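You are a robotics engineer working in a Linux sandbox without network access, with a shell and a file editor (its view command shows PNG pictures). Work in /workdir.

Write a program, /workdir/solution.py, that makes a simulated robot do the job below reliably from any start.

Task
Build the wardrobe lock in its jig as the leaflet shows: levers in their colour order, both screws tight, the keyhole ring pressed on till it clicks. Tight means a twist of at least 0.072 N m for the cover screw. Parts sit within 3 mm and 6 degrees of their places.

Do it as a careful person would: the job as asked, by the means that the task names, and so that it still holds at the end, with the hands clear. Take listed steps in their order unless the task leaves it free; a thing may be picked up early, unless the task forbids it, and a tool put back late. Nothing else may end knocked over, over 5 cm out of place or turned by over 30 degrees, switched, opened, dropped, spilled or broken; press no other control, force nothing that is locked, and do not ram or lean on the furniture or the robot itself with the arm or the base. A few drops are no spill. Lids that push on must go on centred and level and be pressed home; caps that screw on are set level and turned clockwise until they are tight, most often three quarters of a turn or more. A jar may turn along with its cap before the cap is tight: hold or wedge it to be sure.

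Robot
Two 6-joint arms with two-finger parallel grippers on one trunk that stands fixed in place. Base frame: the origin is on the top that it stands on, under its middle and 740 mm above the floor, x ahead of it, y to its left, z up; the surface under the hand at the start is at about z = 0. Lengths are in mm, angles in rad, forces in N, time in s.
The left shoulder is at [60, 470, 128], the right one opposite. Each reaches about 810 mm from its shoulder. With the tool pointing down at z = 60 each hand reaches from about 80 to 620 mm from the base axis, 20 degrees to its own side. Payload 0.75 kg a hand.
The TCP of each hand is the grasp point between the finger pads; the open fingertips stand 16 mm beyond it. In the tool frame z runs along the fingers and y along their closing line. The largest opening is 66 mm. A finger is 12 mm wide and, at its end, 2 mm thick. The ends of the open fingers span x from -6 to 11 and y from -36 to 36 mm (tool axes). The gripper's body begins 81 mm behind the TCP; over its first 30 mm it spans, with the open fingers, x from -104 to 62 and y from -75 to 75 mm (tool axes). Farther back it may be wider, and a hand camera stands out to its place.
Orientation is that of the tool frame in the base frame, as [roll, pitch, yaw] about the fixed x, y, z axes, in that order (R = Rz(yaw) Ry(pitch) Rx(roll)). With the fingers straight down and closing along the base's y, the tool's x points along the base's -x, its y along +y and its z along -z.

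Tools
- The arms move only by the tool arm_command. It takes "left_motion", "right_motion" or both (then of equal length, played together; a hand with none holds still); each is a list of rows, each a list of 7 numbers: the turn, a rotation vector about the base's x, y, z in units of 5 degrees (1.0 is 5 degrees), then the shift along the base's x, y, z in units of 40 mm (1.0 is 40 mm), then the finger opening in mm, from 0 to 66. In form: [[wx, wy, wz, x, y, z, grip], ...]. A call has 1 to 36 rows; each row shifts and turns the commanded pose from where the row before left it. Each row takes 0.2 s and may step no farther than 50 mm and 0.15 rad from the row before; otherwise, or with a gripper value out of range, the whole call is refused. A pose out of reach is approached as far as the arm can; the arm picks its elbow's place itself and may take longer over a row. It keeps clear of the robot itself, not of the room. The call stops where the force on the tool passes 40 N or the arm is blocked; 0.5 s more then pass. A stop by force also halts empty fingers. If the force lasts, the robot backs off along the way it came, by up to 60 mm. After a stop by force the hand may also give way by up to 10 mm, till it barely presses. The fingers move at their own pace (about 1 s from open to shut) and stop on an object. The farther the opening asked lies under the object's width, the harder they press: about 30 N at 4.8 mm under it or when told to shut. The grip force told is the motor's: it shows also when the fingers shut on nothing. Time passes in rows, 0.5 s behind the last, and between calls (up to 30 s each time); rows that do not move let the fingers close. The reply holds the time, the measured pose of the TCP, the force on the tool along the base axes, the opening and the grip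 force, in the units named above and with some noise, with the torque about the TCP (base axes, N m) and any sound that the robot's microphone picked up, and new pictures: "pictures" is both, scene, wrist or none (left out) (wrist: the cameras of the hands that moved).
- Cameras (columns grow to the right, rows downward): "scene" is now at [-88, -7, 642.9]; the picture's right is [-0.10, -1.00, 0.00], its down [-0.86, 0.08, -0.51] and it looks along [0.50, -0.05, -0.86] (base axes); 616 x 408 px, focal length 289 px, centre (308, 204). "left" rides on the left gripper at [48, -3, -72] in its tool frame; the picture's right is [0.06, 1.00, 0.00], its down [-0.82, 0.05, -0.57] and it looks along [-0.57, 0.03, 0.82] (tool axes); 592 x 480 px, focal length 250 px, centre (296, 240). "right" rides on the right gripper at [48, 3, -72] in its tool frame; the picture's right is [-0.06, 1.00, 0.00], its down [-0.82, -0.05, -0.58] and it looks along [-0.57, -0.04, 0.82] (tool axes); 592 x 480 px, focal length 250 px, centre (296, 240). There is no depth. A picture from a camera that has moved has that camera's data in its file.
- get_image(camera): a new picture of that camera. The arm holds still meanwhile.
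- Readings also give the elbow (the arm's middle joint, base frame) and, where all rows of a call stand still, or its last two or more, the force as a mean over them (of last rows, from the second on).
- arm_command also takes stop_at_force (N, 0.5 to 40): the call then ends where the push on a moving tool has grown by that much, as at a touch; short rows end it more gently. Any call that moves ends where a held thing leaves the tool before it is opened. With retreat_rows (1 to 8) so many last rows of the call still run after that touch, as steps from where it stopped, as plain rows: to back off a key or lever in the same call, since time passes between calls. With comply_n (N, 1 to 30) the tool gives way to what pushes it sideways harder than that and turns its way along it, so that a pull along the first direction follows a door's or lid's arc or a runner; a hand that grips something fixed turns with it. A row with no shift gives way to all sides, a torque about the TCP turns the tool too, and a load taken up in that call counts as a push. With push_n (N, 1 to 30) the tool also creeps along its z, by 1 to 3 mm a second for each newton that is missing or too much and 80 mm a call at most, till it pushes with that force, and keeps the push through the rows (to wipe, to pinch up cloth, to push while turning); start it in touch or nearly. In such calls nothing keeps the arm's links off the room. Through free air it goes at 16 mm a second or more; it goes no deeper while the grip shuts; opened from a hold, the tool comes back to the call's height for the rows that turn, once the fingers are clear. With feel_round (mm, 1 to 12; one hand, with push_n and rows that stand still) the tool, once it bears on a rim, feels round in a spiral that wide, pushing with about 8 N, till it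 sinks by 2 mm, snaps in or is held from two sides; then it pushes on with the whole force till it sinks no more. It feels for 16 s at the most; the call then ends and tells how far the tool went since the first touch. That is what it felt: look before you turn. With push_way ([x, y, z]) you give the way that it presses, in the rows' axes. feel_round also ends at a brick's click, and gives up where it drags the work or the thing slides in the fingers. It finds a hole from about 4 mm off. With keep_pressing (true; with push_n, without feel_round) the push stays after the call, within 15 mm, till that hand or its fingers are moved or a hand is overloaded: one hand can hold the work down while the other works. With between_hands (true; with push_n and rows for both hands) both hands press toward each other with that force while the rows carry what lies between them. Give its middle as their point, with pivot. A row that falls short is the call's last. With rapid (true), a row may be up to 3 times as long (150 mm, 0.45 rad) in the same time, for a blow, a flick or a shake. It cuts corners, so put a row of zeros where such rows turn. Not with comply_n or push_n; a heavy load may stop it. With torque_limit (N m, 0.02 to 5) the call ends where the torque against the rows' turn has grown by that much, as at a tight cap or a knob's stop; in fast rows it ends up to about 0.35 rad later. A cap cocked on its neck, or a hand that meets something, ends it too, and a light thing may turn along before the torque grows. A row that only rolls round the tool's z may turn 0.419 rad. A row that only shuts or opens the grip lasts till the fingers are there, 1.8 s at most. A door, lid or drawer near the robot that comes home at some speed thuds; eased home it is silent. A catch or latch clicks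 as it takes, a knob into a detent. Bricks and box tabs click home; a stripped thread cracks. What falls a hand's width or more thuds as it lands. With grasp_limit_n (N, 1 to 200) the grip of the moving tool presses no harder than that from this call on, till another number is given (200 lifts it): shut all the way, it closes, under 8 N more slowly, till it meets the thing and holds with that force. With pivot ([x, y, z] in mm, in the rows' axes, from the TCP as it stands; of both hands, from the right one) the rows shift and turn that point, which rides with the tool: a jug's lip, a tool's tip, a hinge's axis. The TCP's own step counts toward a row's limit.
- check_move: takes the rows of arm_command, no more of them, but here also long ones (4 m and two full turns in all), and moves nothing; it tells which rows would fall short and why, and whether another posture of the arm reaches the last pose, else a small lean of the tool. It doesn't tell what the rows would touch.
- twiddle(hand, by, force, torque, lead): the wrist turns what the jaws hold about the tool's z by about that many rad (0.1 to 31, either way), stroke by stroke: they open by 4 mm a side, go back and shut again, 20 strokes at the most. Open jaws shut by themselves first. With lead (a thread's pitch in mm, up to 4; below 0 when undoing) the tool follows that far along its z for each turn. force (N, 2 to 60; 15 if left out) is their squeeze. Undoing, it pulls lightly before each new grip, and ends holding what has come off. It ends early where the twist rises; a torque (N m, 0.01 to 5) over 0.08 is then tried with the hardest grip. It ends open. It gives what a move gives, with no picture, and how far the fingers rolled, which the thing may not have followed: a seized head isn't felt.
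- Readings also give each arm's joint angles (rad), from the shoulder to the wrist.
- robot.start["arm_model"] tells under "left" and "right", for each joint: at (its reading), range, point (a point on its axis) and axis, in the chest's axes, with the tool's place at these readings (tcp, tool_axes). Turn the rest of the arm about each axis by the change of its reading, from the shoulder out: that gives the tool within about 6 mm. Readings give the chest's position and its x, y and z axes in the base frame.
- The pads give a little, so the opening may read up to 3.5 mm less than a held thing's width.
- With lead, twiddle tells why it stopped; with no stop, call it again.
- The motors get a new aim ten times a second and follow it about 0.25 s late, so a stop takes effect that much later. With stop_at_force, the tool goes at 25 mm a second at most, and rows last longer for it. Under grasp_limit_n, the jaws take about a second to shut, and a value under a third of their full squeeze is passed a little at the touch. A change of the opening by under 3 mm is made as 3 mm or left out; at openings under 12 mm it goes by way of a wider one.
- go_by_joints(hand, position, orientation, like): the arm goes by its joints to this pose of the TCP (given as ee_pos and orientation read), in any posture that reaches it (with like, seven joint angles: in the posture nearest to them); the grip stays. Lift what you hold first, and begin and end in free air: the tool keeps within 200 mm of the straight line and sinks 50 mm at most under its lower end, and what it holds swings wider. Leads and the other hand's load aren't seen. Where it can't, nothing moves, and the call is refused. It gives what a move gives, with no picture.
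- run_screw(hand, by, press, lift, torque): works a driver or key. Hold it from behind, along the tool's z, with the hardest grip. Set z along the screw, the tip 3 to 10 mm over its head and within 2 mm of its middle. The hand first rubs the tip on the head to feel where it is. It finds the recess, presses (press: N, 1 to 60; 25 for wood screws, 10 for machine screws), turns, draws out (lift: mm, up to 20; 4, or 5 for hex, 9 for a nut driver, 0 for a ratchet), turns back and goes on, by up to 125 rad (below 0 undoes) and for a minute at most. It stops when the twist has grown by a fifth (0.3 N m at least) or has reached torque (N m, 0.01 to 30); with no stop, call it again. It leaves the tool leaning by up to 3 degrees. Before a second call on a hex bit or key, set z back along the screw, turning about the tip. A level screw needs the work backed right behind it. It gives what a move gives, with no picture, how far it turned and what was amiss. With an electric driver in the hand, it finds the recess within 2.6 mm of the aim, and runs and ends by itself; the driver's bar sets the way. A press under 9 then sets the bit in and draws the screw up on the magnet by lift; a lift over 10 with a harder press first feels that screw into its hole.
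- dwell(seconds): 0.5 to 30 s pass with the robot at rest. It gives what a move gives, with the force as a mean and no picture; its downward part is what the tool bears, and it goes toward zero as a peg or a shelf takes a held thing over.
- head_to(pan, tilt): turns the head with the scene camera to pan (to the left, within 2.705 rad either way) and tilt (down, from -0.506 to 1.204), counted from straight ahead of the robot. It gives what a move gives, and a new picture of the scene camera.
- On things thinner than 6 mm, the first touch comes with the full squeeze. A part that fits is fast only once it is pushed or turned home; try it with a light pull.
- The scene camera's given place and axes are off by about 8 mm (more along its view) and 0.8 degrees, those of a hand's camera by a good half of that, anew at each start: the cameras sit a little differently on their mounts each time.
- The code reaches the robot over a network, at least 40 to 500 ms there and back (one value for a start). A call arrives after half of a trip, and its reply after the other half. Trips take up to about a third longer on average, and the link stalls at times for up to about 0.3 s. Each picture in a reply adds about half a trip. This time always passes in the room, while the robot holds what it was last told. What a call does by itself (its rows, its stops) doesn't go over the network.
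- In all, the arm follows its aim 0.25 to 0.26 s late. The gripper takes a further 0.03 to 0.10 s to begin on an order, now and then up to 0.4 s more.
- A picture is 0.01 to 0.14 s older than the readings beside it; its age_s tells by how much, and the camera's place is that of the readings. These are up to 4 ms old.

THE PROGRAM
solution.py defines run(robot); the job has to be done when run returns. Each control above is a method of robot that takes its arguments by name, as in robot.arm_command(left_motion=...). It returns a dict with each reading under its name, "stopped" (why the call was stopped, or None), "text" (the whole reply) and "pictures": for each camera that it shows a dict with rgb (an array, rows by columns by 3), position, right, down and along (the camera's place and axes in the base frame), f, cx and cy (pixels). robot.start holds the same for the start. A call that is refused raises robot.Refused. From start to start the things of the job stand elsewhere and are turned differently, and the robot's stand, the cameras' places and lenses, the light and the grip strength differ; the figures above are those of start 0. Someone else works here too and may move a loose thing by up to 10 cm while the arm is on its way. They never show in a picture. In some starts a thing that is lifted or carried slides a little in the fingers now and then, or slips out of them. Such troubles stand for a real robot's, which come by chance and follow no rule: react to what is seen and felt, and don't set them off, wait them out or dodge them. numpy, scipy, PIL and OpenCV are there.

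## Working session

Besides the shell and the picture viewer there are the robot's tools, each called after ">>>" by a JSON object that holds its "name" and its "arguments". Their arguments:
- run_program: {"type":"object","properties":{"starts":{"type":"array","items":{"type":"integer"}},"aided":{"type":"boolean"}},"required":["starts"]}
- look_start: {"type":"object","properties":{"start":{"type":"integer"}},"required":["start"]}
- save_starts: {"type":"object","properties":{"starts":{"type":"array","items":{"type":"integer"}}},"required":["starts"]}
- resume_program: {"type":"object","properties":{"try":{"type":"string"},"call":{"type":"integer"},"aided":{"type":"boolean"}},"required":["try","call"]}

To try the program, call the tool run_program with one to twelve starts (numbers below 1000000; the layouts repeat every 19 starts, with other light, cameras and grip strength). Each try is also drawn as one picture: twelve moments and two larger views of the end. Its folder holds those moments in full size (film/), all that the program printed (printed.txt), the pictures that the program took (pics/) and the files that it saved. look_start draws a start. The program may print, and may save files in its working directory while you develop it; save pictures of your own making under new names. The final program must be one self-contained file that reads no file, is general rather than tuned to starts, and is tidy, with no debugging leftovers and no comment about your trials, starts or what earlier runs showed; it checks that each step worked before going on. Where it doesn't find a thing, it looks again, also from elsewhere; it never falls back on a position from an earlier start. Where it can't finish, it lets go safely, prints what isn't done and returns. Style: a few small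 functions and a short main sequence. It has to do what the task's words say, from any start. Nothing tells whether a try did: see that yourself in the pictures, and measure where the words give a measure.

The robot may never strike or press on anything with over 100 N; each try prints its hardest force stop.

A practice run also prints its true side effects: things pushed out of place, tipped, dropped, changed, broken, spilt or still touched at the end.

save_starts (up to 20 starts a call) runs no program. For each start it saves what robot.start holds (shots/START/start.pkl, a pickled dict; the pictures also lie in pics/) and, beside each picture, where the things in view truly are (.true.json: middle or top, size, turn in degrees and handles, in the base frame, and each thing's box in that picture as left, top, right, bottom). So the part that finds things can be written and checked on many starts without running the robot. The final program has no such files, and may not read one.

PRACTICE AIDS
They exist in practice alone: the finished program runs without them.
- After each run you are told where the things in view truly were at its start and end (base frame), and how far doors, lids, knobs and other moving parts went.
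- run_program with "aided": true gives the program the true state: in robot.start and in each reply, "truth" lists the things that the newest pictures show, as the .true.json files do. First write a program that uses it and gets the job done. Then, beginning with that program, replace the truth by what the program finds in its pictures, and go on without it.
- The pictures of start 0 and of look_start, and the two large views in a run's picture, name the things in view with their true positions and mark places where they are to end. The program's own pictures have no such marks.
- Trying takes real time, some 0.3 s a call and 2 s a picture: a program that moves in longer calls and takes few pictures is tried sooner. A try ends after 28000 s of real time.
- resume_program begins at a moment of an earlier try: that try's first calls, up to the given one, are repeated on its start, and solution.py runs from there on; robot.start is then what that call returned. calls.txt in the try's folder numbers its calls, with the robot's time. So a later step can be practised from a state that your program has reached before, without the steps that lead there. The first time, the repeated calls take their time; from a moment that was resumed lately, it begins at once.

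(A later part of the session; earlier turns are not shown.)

View /workdir/v/a.png

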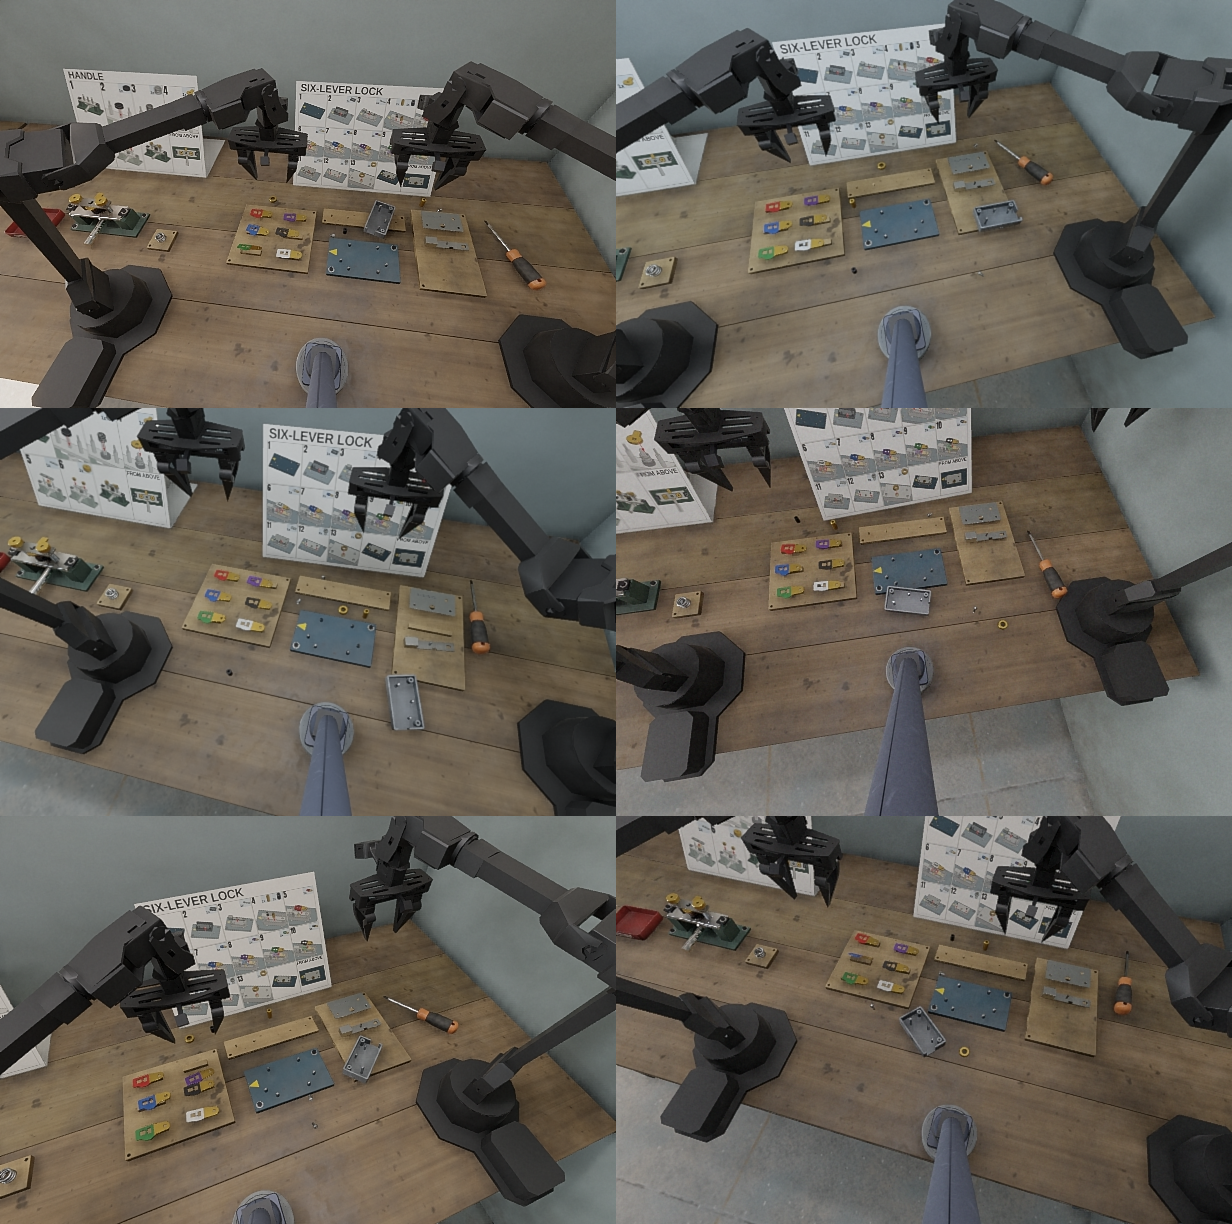

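View /workdir/v/up.png

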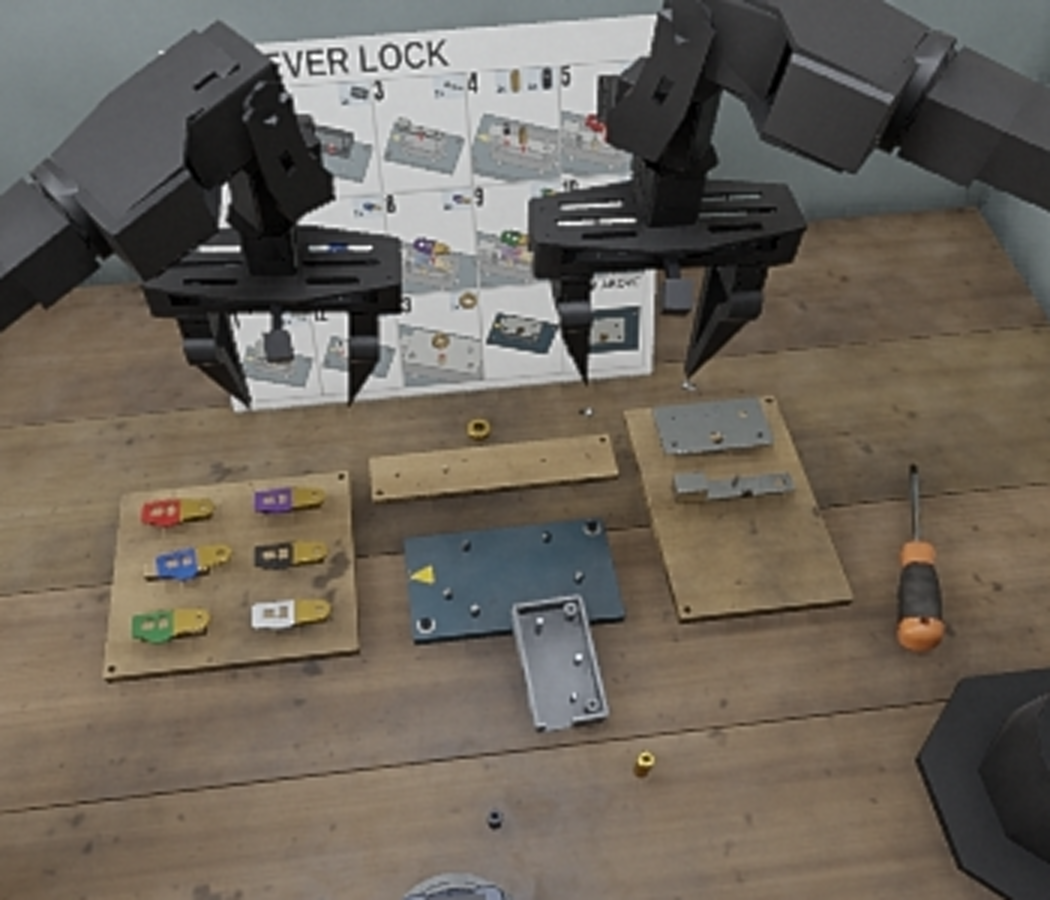

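```bash
cd /workdir; cat > base0.py <<'E'
import numpy as np, pickle
from scipy.spatial.transform import Rotation as Rot
np.set_printoptions(precision=2,suppress=True,linewidth=150)
DOWN=np.diag([-1.,1,-1])
def Rz(d): return Rot.from_euler('z',d,degrees=True).as_matrix()
def Ry(d): return Rot.from_euler('y',d,degrees=True).as_matrix()
def Rx(d): return Rot.from_euler('x',d,degrees=True).as_matrix()
class X:
    def __init__(s,robot):
        s.robot=robot; s.r=robot.start; s.grip={'left':66,'right':66}; s.log=[]
    def pose(s,h):
        return np.array(s.r[h+'_ee_pos']), Rot.from_euler('xyz',s.r[h+'_orientation']).as_matrix()
    def rel(s,h,d,w=(0,0,0),n=None,hold=0,**k):
        d=np.array(d,float); w=np.array(w,float)
        n=n or int(max(1,np.ceil(np.linalg.norm(d)/30),np.ceil(np.linalg.norm(w)/0.12)))
        rows=[[*(w/n/np.radians(5)),*(d/n/40),s.grip[h]]]*n+[[0]*6+[s.grip[h]]]*hold
        s.r=s.robot.arm_command(**{h+'_motion':[list(map(float,r)) for r in rows]},**k)
        s.log.append({k:v for k,v in s.r.items()})
        return s.r
    def go(s,h,p,R,**k):
        p0,R0=s.pose(h)
        r=s.rel(h,np.array(p)-p0,Rot.from_matrix(R@R0.T).as_rotvec(),**k)
        p1,R1=s.pose(h)
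        print(h,'go',np.array(p),'err',p1-p,np.degrees(Rot.from_matrix(R1@R.T).as_rotvec()),'F',r[h+'_contact_force'],r['stopped'])
        return r
    def pic(s,h):
        r=s.robot.get_image(camera=h); s.log.append(r); return r
    def save(s):
        pickle.dump(s.log,open('log.pkl','wb'))
E
cat base0.py > solution.py; cat >> solution.py <<'E'
def run(robot):
    x=X(robot)
    print([a for a in dir(robot) if not a.startswith('_')])
    r=x.rel('left',[0,0,0],hold=2); print(r['text'])
    for i in range(3):
        r=x.rel('left',[0,0,0],hold=2); print(r['left_ee_pos'])
    x.go('left',[300,300,250],DOWN)
    x.go('right',[317,-200,250],DOWN)
    r=x.pic('scene'); print(r['text']); print(r.keys())
    # leaflet close-ups
    R=Ry(-35)@DOWN
    for (px,pz) in [(520,190),(490,130),(465,75)]:
        for py in [-170,-46,80]:
            x.go('right',[px,py,pz],R); 
            x.pic('right')
    x.go('right',[400,-46,200],R); r=x.pic('right'); print(r['text'])
    x.save()
E
```

```text
(no output)
```

>>> {"name": "run_program", "arguments": {"starts": [0], "aided": true}}

```text
start 0: the program ran to its end; ended at 32 s after 27 calls; force stops 0; side effects: none; picture: runs/003_start0/film.png
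truly, at the start (base frame, mm): lock case middle [212.0, -105.0, 21.0], turned 3.0 degrees; lock bolt middle [363.0, -289.0, 31.0], turned -90.0 degrees; key barrel middle [120.0, -156.0, 14.0], turned 167.0 degrees; red lock lever middle [401.0, 208.0, 23.0], turned -90.0 degrees; white lock lever middle [282.0, 108.0, 23.0], turned -90.0 degrees; blue lock lever middle [344.0, 191.0, 23.0], turned -81.0 degrees; purple lock lever middle [402.0, 108.0, 23.0], turned -90.0 degrees; green lock lever middle [284.0, 208.0, 23.0], turned -88.0 degrees; black lock lever middle [341.0, 108.0, 23.0], turned -90.0 degrees; lock cover middle [438.0, -290.0, 23.0], turned -90.0 degrees; cover screw middle [509.0, -290.0, 4.0], turned -59.0 degrees; cover screw middle [488.0, -180.0, 4.0], turned 63.0 degrees; keyhole ring middle [478.0, -73.0, 4.0], turned -143.0 degrees; lock leaflet middle [629.0, -46.0, 133.0], turned -91.0 degrees; cross screwdriver middle [287.0, -436.0, 15.0], turned -20.0 degrees; new spring middle [293.0, 460.0, 20.0], turned -90.0 degrees
truly, at the end (base frame, mm): lock case middle [212.0, -105.0, 21.0], turned 3.0 degrees; lock bolt middle [363.0, -289.0, 31.0], turned -90.0 degrees; key barrel middle [120.0, -156.0, 14.0], turned 167.0 degrees; red lock lever middle [401.0, 208.0, 23.0], turned -90.0 degrees; white lock lever middle [282.0, 108.0, 23.0], turned -90.0 degrees; blue lock lever middle [344.0, 191.0, 23.0], turned -81.0 degrees; purple lock lever middle [402.0, 108.0, 23.0], turned -90.0 degrees; green lock lever middle [284.0, 208.0, 23.0], turned -88.0 degrees; black lock lever middle [341.0, 108.0, 23.0], turned -90.0 degrees; lock cover middle [438.0, -290.0, 23.0], turned -90.0 degrees; cover screw middle [509.0, -290.0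, 4.0], turned -59.0 degrees; cover screw middle [488.0, -180.0, 4.0], turned 63.0 degrees; keyhole ring middle [478.0, -73.0, 4.0], turned -143.0 degrees; lock leaflet middle [629.0, -46.0, 133.0], turned -91.0 degrees; new spring middle [293.0, 460.0, 20.0], turned -90.0 degrees; bridge plate middle [333.0, 640.0, 92.0], turned -90.0 degrees
['Refused', 'start']
time_s: 1.3
left_ee_pos: [348.2, 66.1, 213.9]
left_orientation: [3.128, -0.009, 3.14]
left_contact_force: [1.4, -3.2, 2.0]
left_mean force: [1.72, -2.68, 1.77]
left_wrist_torque: [0.01, 0.07, 0.0]
left_width: 66.0
left_grasp_force: 0.2
left_joint angles: [0.951, 0.541, 0.0, 0.833, 0.0, 1.785, 0.949]
left_elbow: [179.1, 303.0, 354.8]
right_ee_pos: [317.0, -157.6, 241.4]
right_orientation: [-3.133, -0.007, 3.142]
right_contact_force: [-4.2, -5.7, -4.7]
right_mean force: [-4.37, -4.65, -4.74]
right_wrist_torque: [0.15, -0.24, -0.02]
right_width: 66.0
right_grasp_force: 0.1
right_joint angles: [0.883, 0.166, 0.0, 1.316, 0.0, 1.674, 0.883]
right_elbow: [129.0, -386.9, 413.9]
left joints allow a turn about the tool's z of: [4.014, -2.094]
chest position: [-0.1, -0.1, 128.1]
chest axes: [[1.0, 0.0, 0.0], [0.0, 1.0, 0.0], [0.0, 0.0, 1.0]]
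head pan, tilt: [-0.098, 1.042]
[348.2, 66.1, 213.9]
[348.2, 66.1, 213.9]
[348.2, 66.1, 213.9]
left go [300 300 250] err [ 3.4 -3.2  1.8] [-0.21  0.23  0.09] F [8.9, -6.5, 4.4] None
right go [ 317 -200  250] err [ 1.4  2.7 -6.5] [-0.66  0.57 -0.09] F [9.9, 12.5, 6.9] None
taken
dict_keys(['stopped', 'text', 'taken', 'truth', 'pictures'])
right go [ 520 -170  190] err [-8.3 -5.2  5.3] [ 0.59 -0.    1.08] F [-11.6, -9.7, -3.9] None
right go [520 -46 190] err [6.6 0.4 0.2] [ 0.07 -0.58 -0.15] F [-17.3, -20.8, -6.7] None
right go [520  80 190] err [   5.7 -109.8   -0.3] [ 0.07 -0.52 -0.38] F [-6.6, -8.6, -1.5] None
right go [ 490 -170  130] err [  0.1   2.9 -13.8] [-1.08  1.3   0.45] F [11.5, 12.5, -1.1] None
right go [490 -46 130] err [-3.9 -6.6 12.8] [ 1.04 -1.39  0.15] F [-11.5, -16.9, -2.9] None
right go [490  80 130] err [  2.1 -61.6   3.9] [ 0.58 -0.87 -0.3 ] F [-11.1, -18.9, -3.0] None
right go [ 465 -170   75] err [ -4.8   2.  -10. ] [-0.98  1.08 -0.18] F [10.2, 11.6, -3.4] None
right go [465 -46  75] err [ 2.2 -6.6 12.3] [ 1.05 -0.99 -0.08] F [-10.3, -15.5, -1.0] None
right go [465  80  75] err [  1.8 -31.6   1.6] [ 0.17 -0.52  0.21] F [-9.2, -19.3, -0.8] None
right go [400 -46 200] err [  4.    6.2 -14.9] [-1.07  0.62 -0.07] F [10.6, 17.9, 2.8] None
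taken
```

```bash
cd /workdir; ls -R runs/003_start0; cat runs/003_start0/calls.txt | head -40
```

```text
runs/003_start0:
calls.txt
film
film.png
log.pkl
pics
printed.txt
solution.py

runs/003_start0/film:
00_0s.png
01_5s.png
02_5s.png
03_9s.png
04_9s.png
05_16s.png
06_16s.png
07_21s.png
08_21s.png
09_27s.png
10_27s.png
11_32s.png

runs/003_start0/pics:
000_left.json
000_left.png
000_right.json
000_right.png
000_scene.json
000_scene.png
008_scene.json
008_scene.png
010_right.json
010_right.png
012_right.json
012_right.png
015_right.json
015_right.png
017_right.json
017_right.png
019_right.json
019_right.png
022_right.json
022_right.png
024_right.json
024_right.png
027_right.json
027_right.png
029_right.json
029_right.png
031_right.json
031_right.png
1 1.3 s arm_command
2 2.6 s arm_command
3 4.0 s arm_command
4 5.4 s arm_command
5 8.0 s arm_command
6 9.1 s arm_command
7 9.4 s get_image
8 11.9 s arm_command
9 12.2 s get_image
10 14.1 s arm_command
11 14.3 s get_image
12 15.5 s arm_command
13 15.8 s get_image
14 18.1 s arm_command
15 18.4 s get_image
16 20.3 s arm_command
17 20.5 s get_image
18 22.0 s arm_command
19 22.3 s get_image
20 24.7 s arm_command
21 25.0 s get_image
22 26.9 s arm_command
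23 27.1 s get_image
24 29.0 s arm_command
25 29.2 s get_image
26 31.4 s arm_command
27 31.7 s get_image
```

```bash
cd /workdir; cat > mont.py <<'E'
import sys,cv2,numpy as np
# mont.py out cols scale rot files...
out=sys.argv[1]; cols=int(sys.argv[2]); s=float(sys.argv[3]); rot=int(sys.argv[4])
ims=[]
for f in sys.argv[5:]:
    im=cv2.imread(f)
    if rot: im=im[::-1,::-1].copy()
    im=cv2.resize(im,None,fx=s,fy=s,interpolation=cv2.INTER_CUBIC if s>1 else cv2.INTER_AREA)
    cv2.putText(im,f.split('/')[-1][:-4],(4,14),0,0.5,(0,255,255),1)
    ims.append(im)
H=max(i.shape[0] for i in ims); W=max(i.shape[1] for i in ims)
rows=(len(ims)+cols-1)//cols
M=np.zeros((rows*H,cols*W,3),np.uint8)
for k,i in enumerate(ims): M[k//cols*H:k//cols*H+i.shape[0],k%cols*W:k%cols*W+i.shape[1]]=i
cv2.imwrite(out,M)
E
cd runs/003_start0/pics; python3 /workdir/mont.py /workdir/v/a.png 3 1 1 0[123]*_right.png
```

```text
(no output)
```

View /workdir/v/a.png

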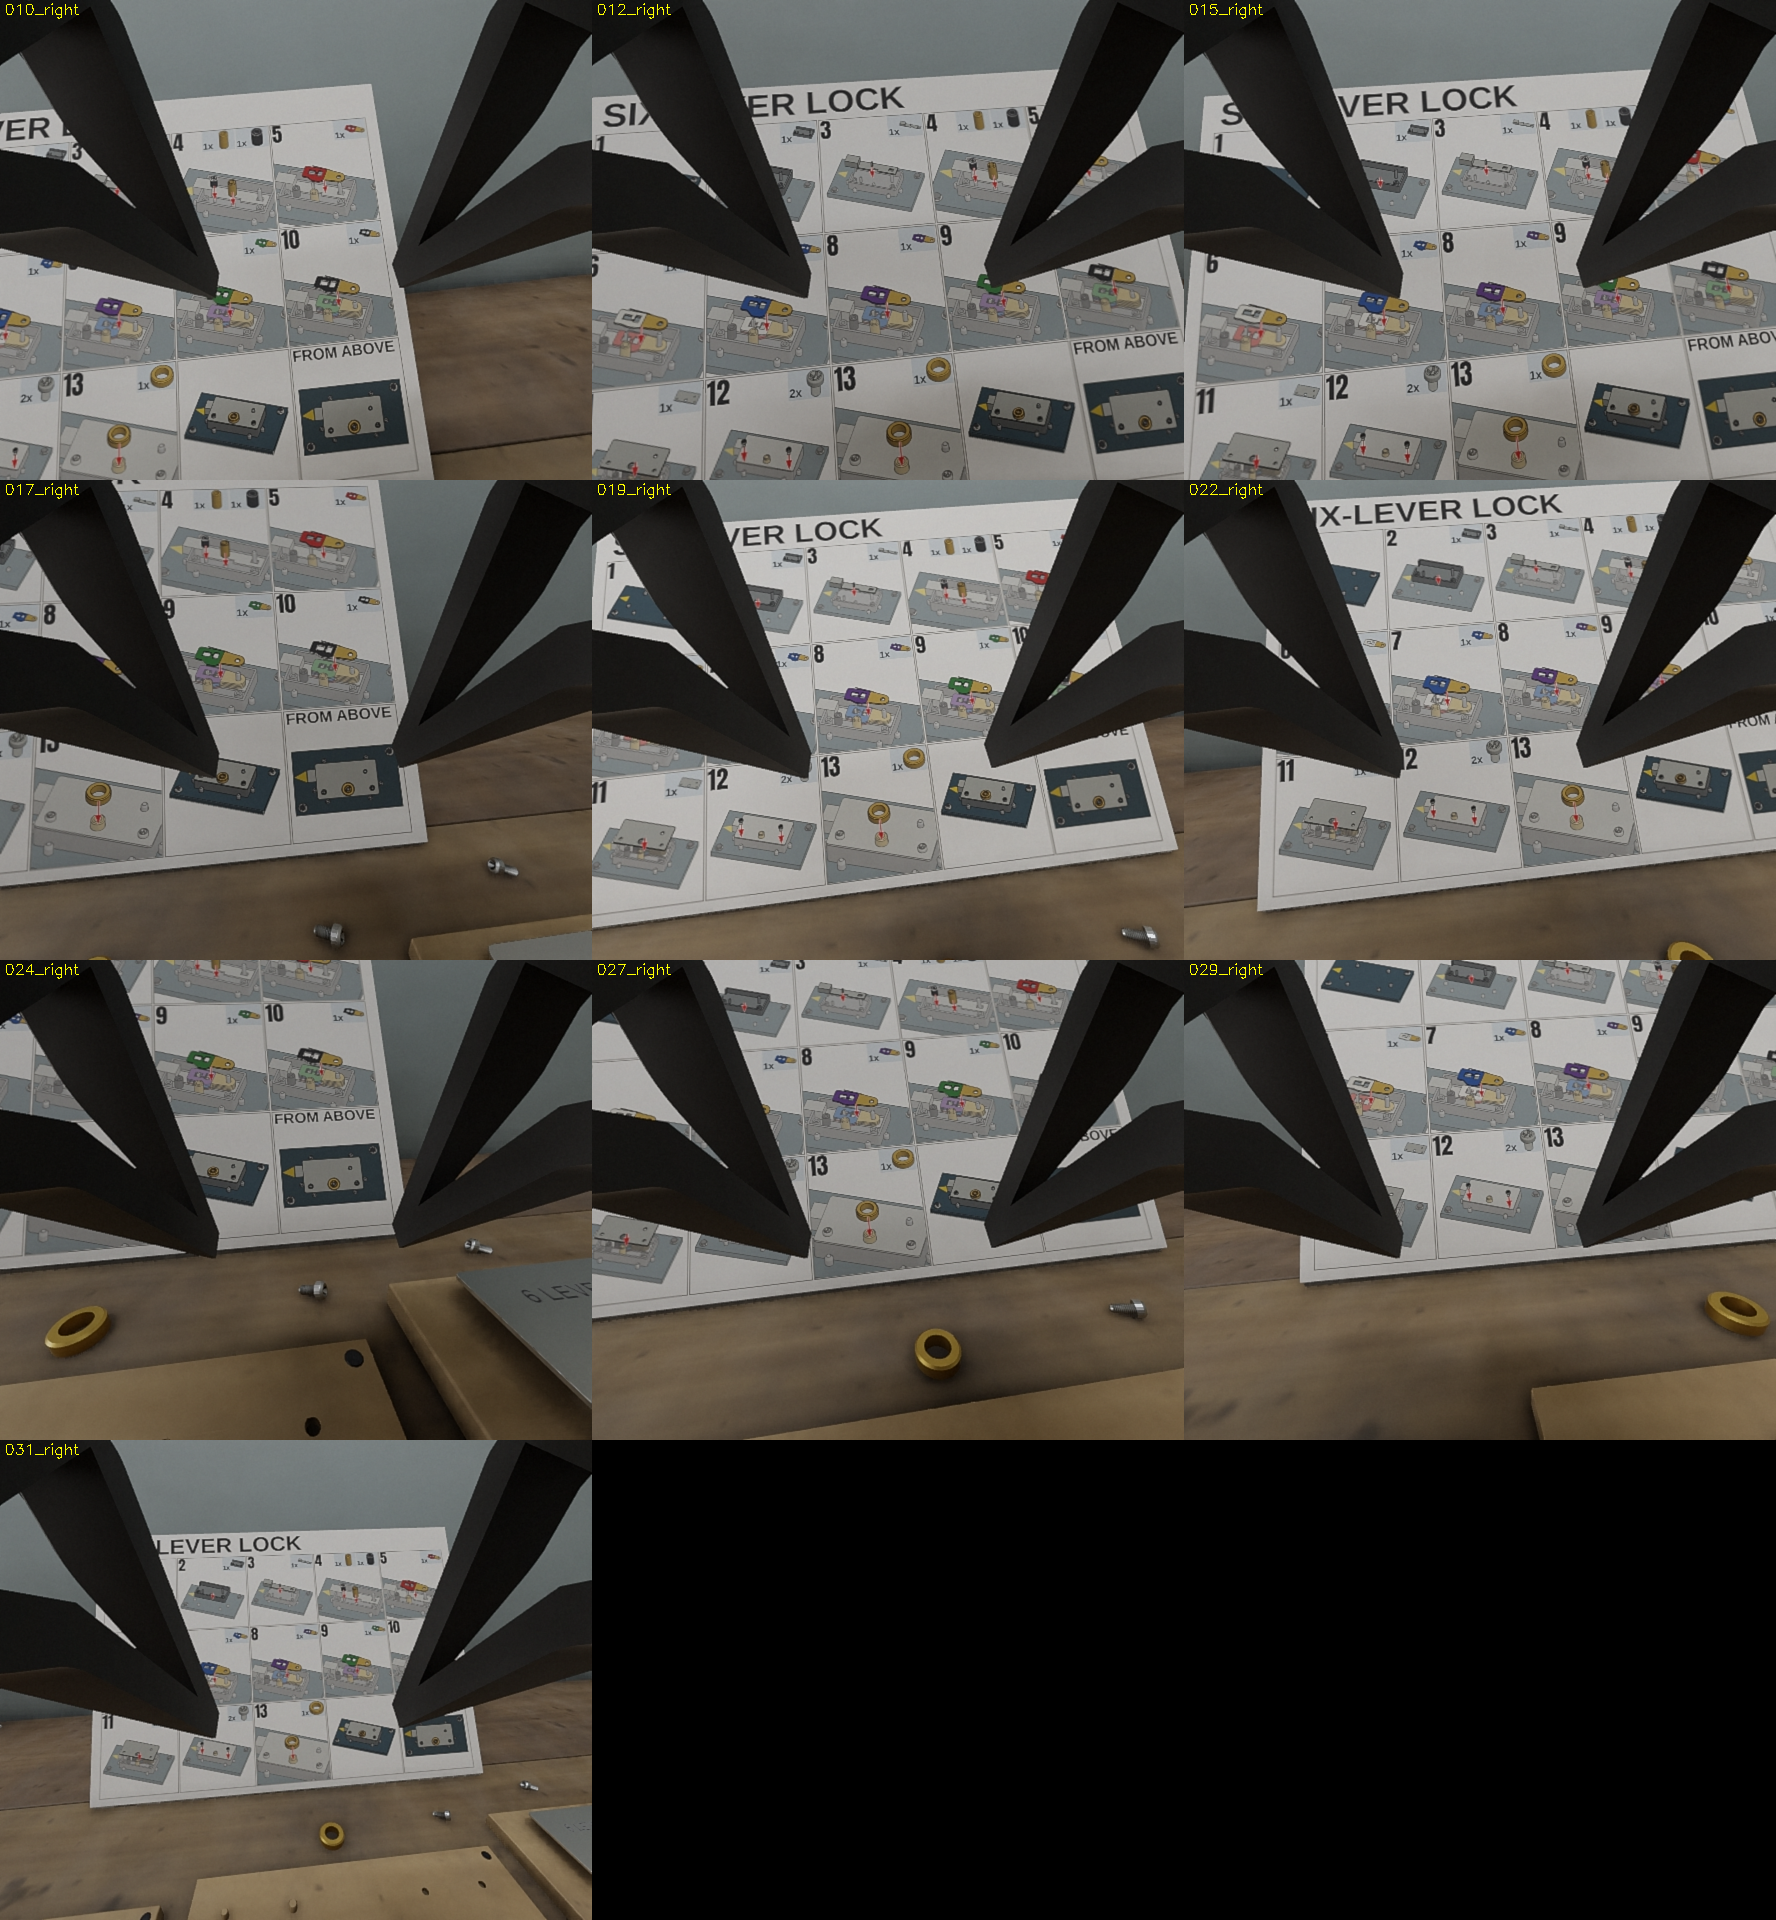

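```bash
cd /workdir; python3 - <<'E'
import cv2,numpy as np,json,pickle
from scipy.spatial.transform import Rotation as Rot
# rectify the leaflet from each start's pictures
outs=[]
for s in range(19):
    d=pickle.load(open(f'shots/{s}/start.pkl','rb'))
    L=None
    for c in ['scene','right','left']:
        for t in json.load(open(f'shots/{s}/pics/000_{c}.true.json'))['things']:
            if t['name']=='lock leaflet': L=t
    best=None
    row=[]
    for c in ['left','right']:
        im=d['pictures'][c]['rgb'][::-1,::-1,::-1][:260]
        row.append(im)
    outs.append(cv2.resize(np.hstack(row),None,fx=.8,fy=.8,interpolation=cv2.INTER_AREA))
outs.append(outs[0]*0)
cv2.imwrite('v/a.png',np.vstack([np.hstack(outs[i:i+2]) for i in range(0,20,2)]))
E
cat base0.py > solution.py; cat >> solution.py <<'E'
def run(robot):
    x=X(robot)
    x.go('left',[300,330,250],DOWN)
    def go2(p,R):
        x.go('right',p,R); x.pic('right')
    R=Ry(-35)@DOWN
    go2([480,-46,200],R)
    for p in [[545,-60,190],[545,-130,190],[545,-190,190]]:
        go2(p,R)
    go2([480,-150,150],R)
    go2([505,-160,90],R)
    go2([505,-60,90],R)
    go2([400,-100,200],R)
    R=Ry(25)@DOWN
    for p in [[300,-50,110],[300,-50,70],[205,-105,100],[205,-105,75],[360,-290,90],[360,-290,65],[435,-290,70],[400,-50,70],[330,110,70],[270,110,60],[120,-156,70],[480,-180,60]]:
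        go2(p,R)
    x.go('right',[300,-200,200],DOWN)
    x.save()
E
```

```text
(no output)
```

>>> {"name": "run_program", "arguments": {"starts": [0], "aided": true}}

```text
start 0: the program ran to its end; ended at 48 s after 42 calls; force stops 0; side effects: none; picture: runs/004_start0/film.png
truly, at the start (base frame, mm): lock case middle [212.0, -105.0, 21.0], turned 3.0 degrees; lock bolt middle [363.0, -289.0, 31.0], turned -90.0 degrees; key barrel middle [120.0, -156.0, 14.0], turned 167.0 degrees; red lock lever middle [401.0, 208.0, 23.0], turned -90.0 degrees; white lock lever middle [282.0, 108.0, 23.0], turned -90.0 degrees; blue lock lever middle [344.0, 191.0, 23.0], turned -81.0 degrees; purple lock lever middle [402.0, 108.0, 23.0], turned -90.0 degrees; green lock lever middle [284.0, 208.0, 23.0], turned -88.0 degrees; black lock lever middle [341.0, 108.0, 23.0], turned -90.0 degrees; lock cover middle [438.0, -290.0, 23.0], turned -90.0 degrees; cover screw middle [509.0, -290.0, 4.0], turned -59.0 degrees; cover screw middle [488.0, -180.0, 4.0], turned 63.0 degrees; keyhole ring middle [478.0, -73.0, 4.0], turned -143.0 degrees; lock leaflet middle [629.0, -46.0, 133.0], turned -91.0 degrees; cross screwdriver middle [287.0, -436.0, 15.0], turned -20.0 degrees; new spring middle [293.0, 460.0, 20.0], turned -90.0 degrees
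truly, at the end (base frame, mm): lock case middle [212.0, -105.0, 21.0], turned 3.0 degrees; lock bolt middle [363.0, -289.0, 31.0], turned -90.0 degrees; key barrel middle [120.0, -156.0, 14.0], turned 167.0 degrees; red lock lever middle [401.0, 208.0, 23.0], turned -90.0 degrees; white lock lever middle [282.0, 108.0, 23.0], turned -90.0 degrees; blue lock lever middle [344.0, 191.0, 23.0], turned -81.0 degrees; purple lock lever middle [402.0, 108.0, 23.0], turned -90.0 degrees; green lock lever middle [284.0, 208.0, 23.0], turned -88.0 degrees; black lock lever middle [341.0, 108.0, 23.0], turned -90.0 degrees; lock cover middle [438.0, -290.0, 23.0], turned -90.0 degrees; cover screw middle [509.0, -290.0, 4.0], turned -59.0 degrees; cover screw middle [487.0, -179.0, 4.0], turned 105.0 degrees; keyhole ring middle [478.0, -73.0, 4.0], turned -143.0 degrees; new spring middle [293.0, 460.0, 20.0], turned -90.0 degrees; cross screwdriver middle [287.0, -436.0, 15.0], turned -20.0 degrees; bridge plate middle [333.0, 640.0, 92.0], turned -90.0 degrees
left go [300 330 250] err [ 3.9 -2.6  5.8] [-0.38  0.11  0.21] F [9.4, -6.2, 4.9] None
right go [480 -46 200] err [-1.6 -3.5 -2.1] [-0.41  0.56  0.21] F [-13.1, -17.2, -6.6] None
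right go [545 -60 190] err [0.8 3.4 0.9] [ 0.07 -0.52  0.14] F [-18.1, -20.5, -7.5] None
right go [ 545 -130  190] err [  0.7   1.2 -19.1] [-0.75  1.42  0.22] F [7.6, 8.8, -3.3] None
right go [ 545 -190  190] err [ 0.2 -0.1  4.5] [ 0.17 -0.12 -0.49] F [14.9, 13.1, 3.0] None
right go [ 480 -150  150] err [ 2.3 -3.9  1.1] [ 0.03 -0.01  0.23] F [13.1, 13.2, 0.4] None
right go [ 505 -160   90] err [-3.5  1.4 20.6] [ 1.5  -1.62  0.37] F [1.6, 3.3, 4.7] None
right go [505 -60  90] err [-1.  -2.9 -4.9] [-0.5  -0.01 -0.55] F [-12.4, -15.5, -1.8] None
right go [ 400 -100  200] err [  3.9   2.8 -14.1] [-1.31  0.55  0.51] F [9.5, 14.7, 1.6] None
right go [300 -50 110] err [-1.1 -2.4 15.2] [-0.21 -1.22 -1.61] F [-13.8, -17.0, -4.4] None
right go [300 -50  70] err [-1.   2.2  4.1] [ 0.45  0.21 -0.3 ] F [2.0, 4.2, 5.4] None
right go [ 205 -105  100] err [  4.    0.7 -14.1] [-1.52  1.13  0.24] F [9.7, 13.6, -1.0] None
right go [ 205 -105   75] err [-0.9 -1.3  1.7] [-0.34 -0.13 -0.05] F [9.6, 13.5, -1.8] None
right go [ 360 -290   90] err [-6.6  1.4 11.5] [ 2.12 -0.46  0.09] F [-12.9, -5.9, -1.8] None
right go [ 360 -290   65] err [ 4.1 -0.3  4.3] [ 0.4  -0.71  0.08] F [2.7, 1.2, 5.7] None
right go [ 435 -290   70] err [-5.6 -2.3 -5.9] [-0.44  0.67 -0.28] F [-14.9, -5.4, -0.8] None
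right go [400 -50  70] err [  7.6 -14.9  -2.1] [-0.39  0.21  0.09] F [-6.2, -5.8, 1.4] None
right go [330 110  70] err [  75.8 -173.2   -2.7] [-0.34  0.27 -0.05] F [-3.7, -2.9, 2.8] None
right go [270 110  60] err [ 123.4 -159.8   -3.7] [-0.91  0.5  -0.06] F [2.6, 2.3, -1.3] None
right go [ 120 -156   70] err [1.6 1.7 9.2] [-0.66 -0.53  0.34] F [6.7, 11.3, -2.0] None
right go [ 480 -180   60] err [-9.1  3.7  7.6] [ 2.06 -0.16  0.63] F [-20.8, -7.6, 3.2] None
right go [ 300 -200  200] err [ 11.3  -1.6 -12.3] [-1.28  1.1  -1.  ] F [10.5, 10.0, 4.0] None
```

View /workdir/v/a.png

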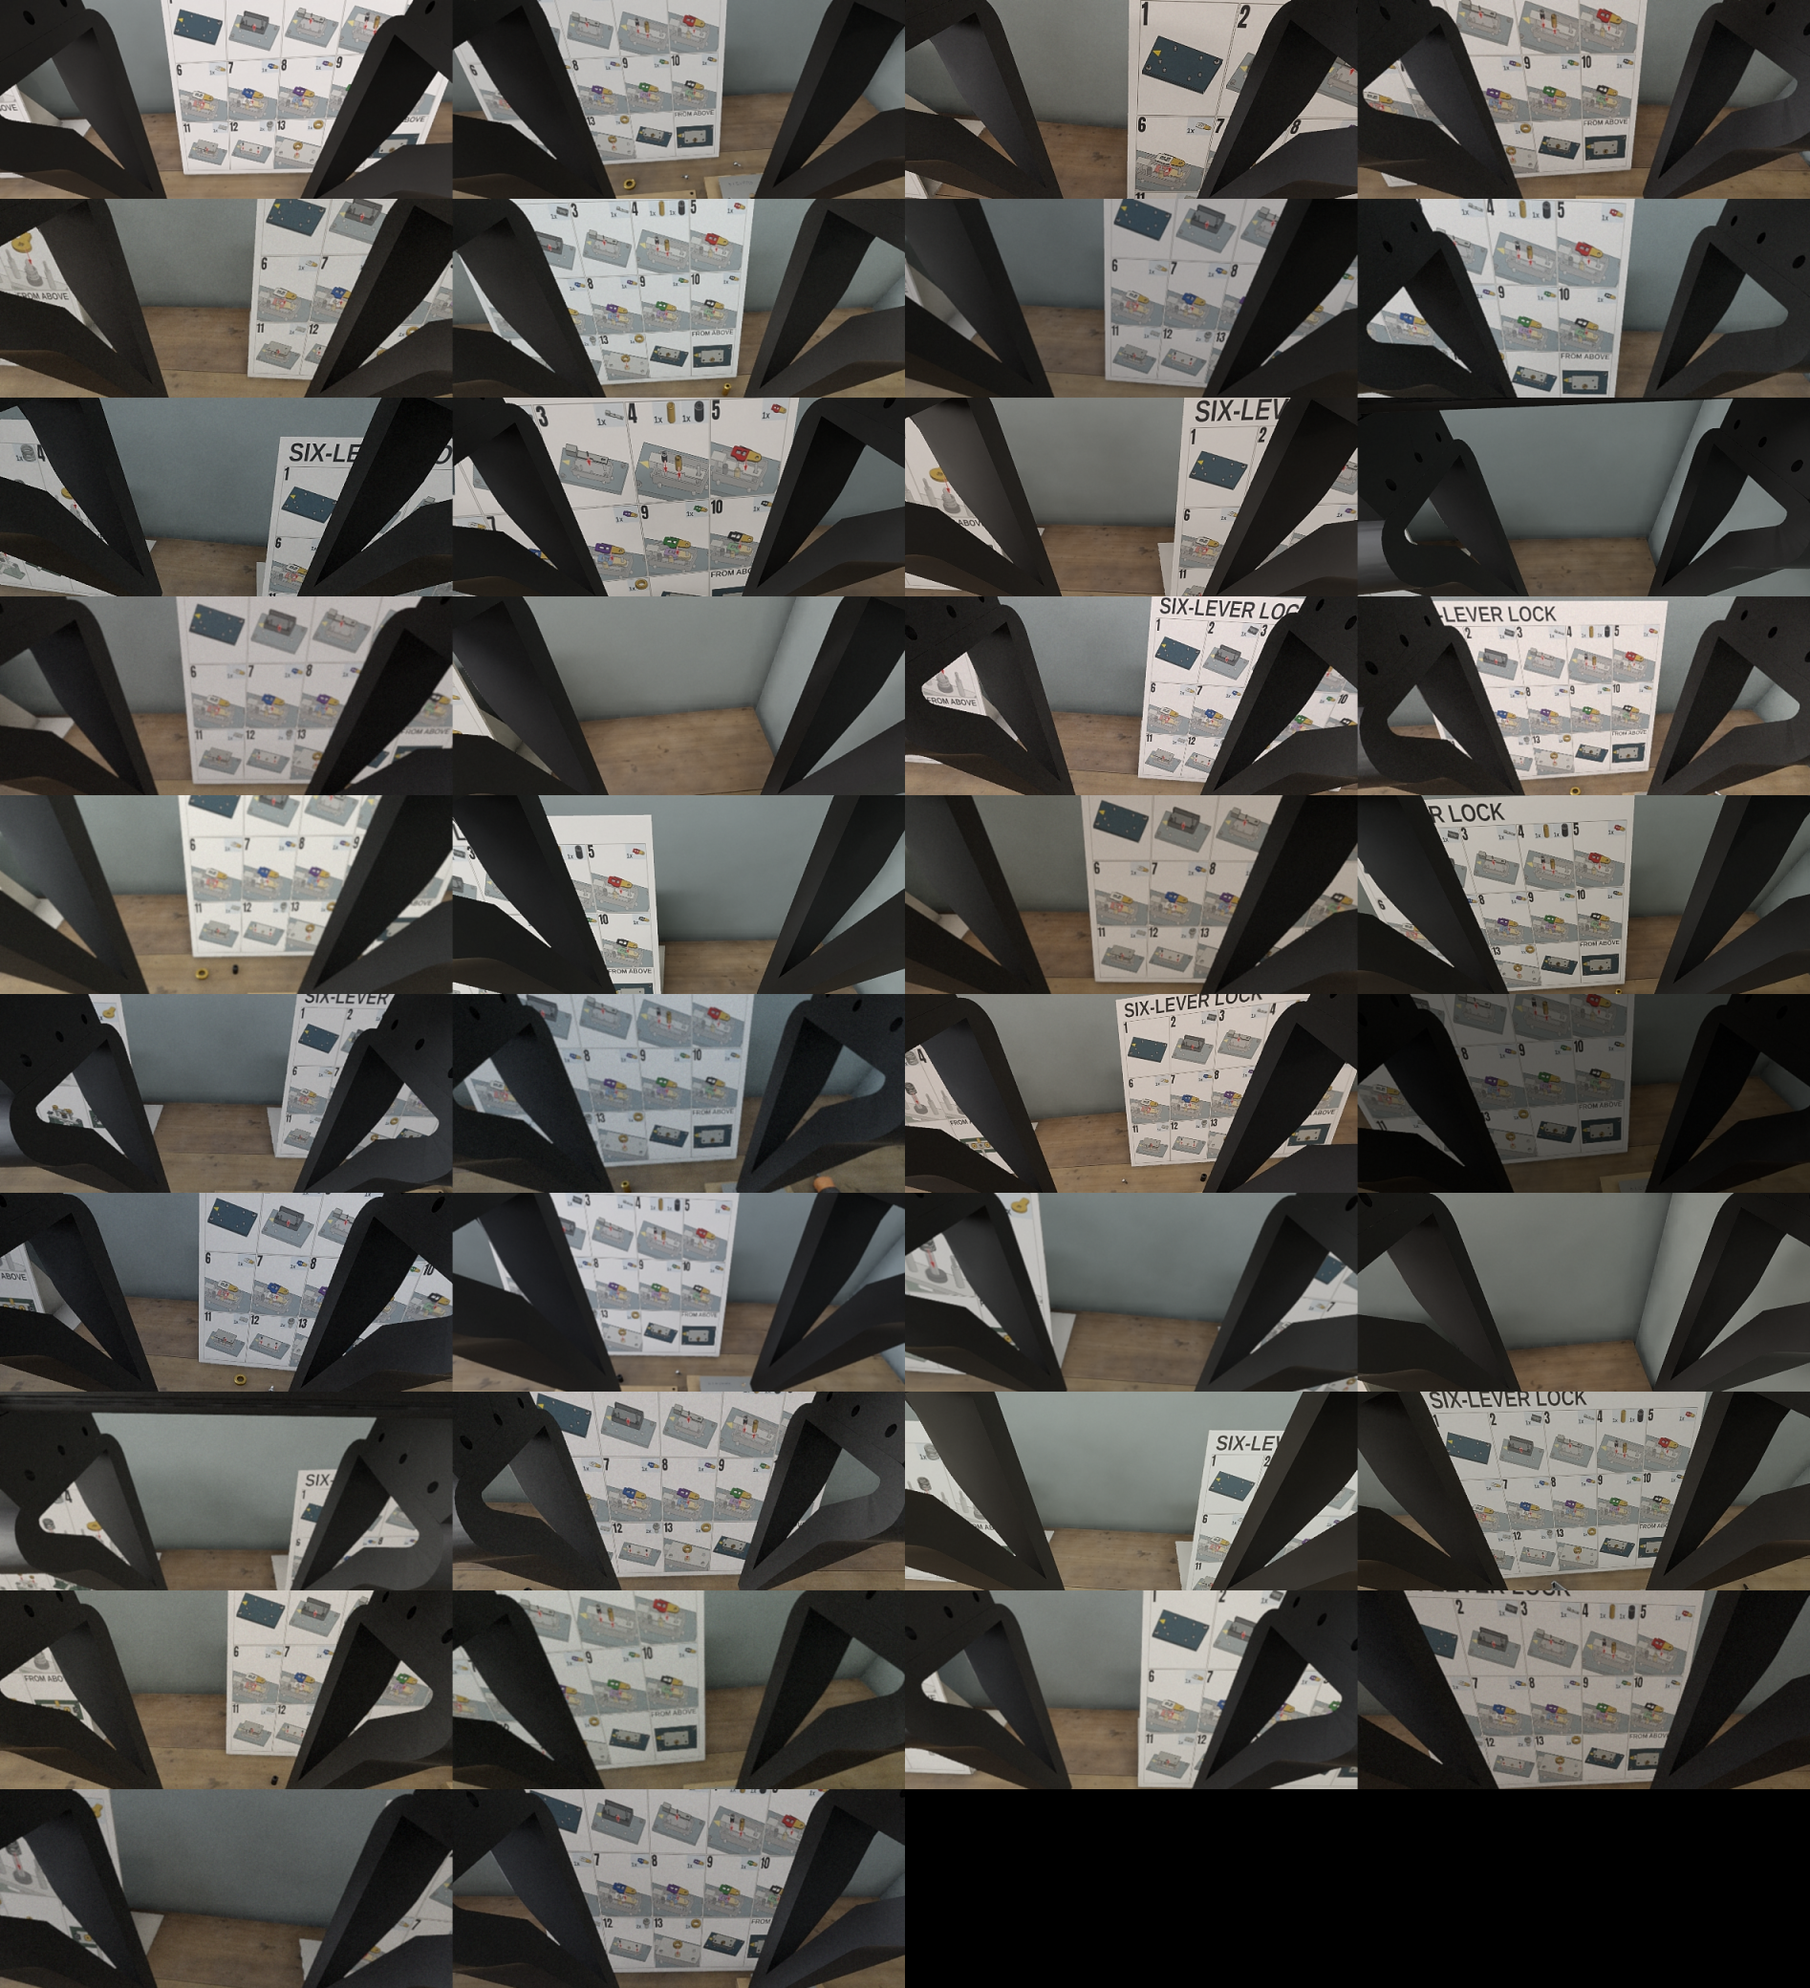

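```bash
cd /workdir/runs/004_start0/pics; ls *_right.png | tr '\n' ' '; F=($(ls *_right.png)); python3 /workdir/mont.py /workdir/v/a.png 2 1.5 1 ${F[@]:2:3} ${F[6]};  python3 /workdir/mont.py /workdir/v/b.png 3 1 1 ${F[@]:9:12}
```

```text
000_right.png 003_right.png 006_right.png 008_right.png 011_right.png 013_right.png 015_right.png 018_right.png 020_right.png 023_right.png 025_right.png 027_right.png 029_right.png 032_right.png 034_right.png 037_right.png 039_right.png 041_right.png 044_right.png 046_right.png 049_right.png 
```

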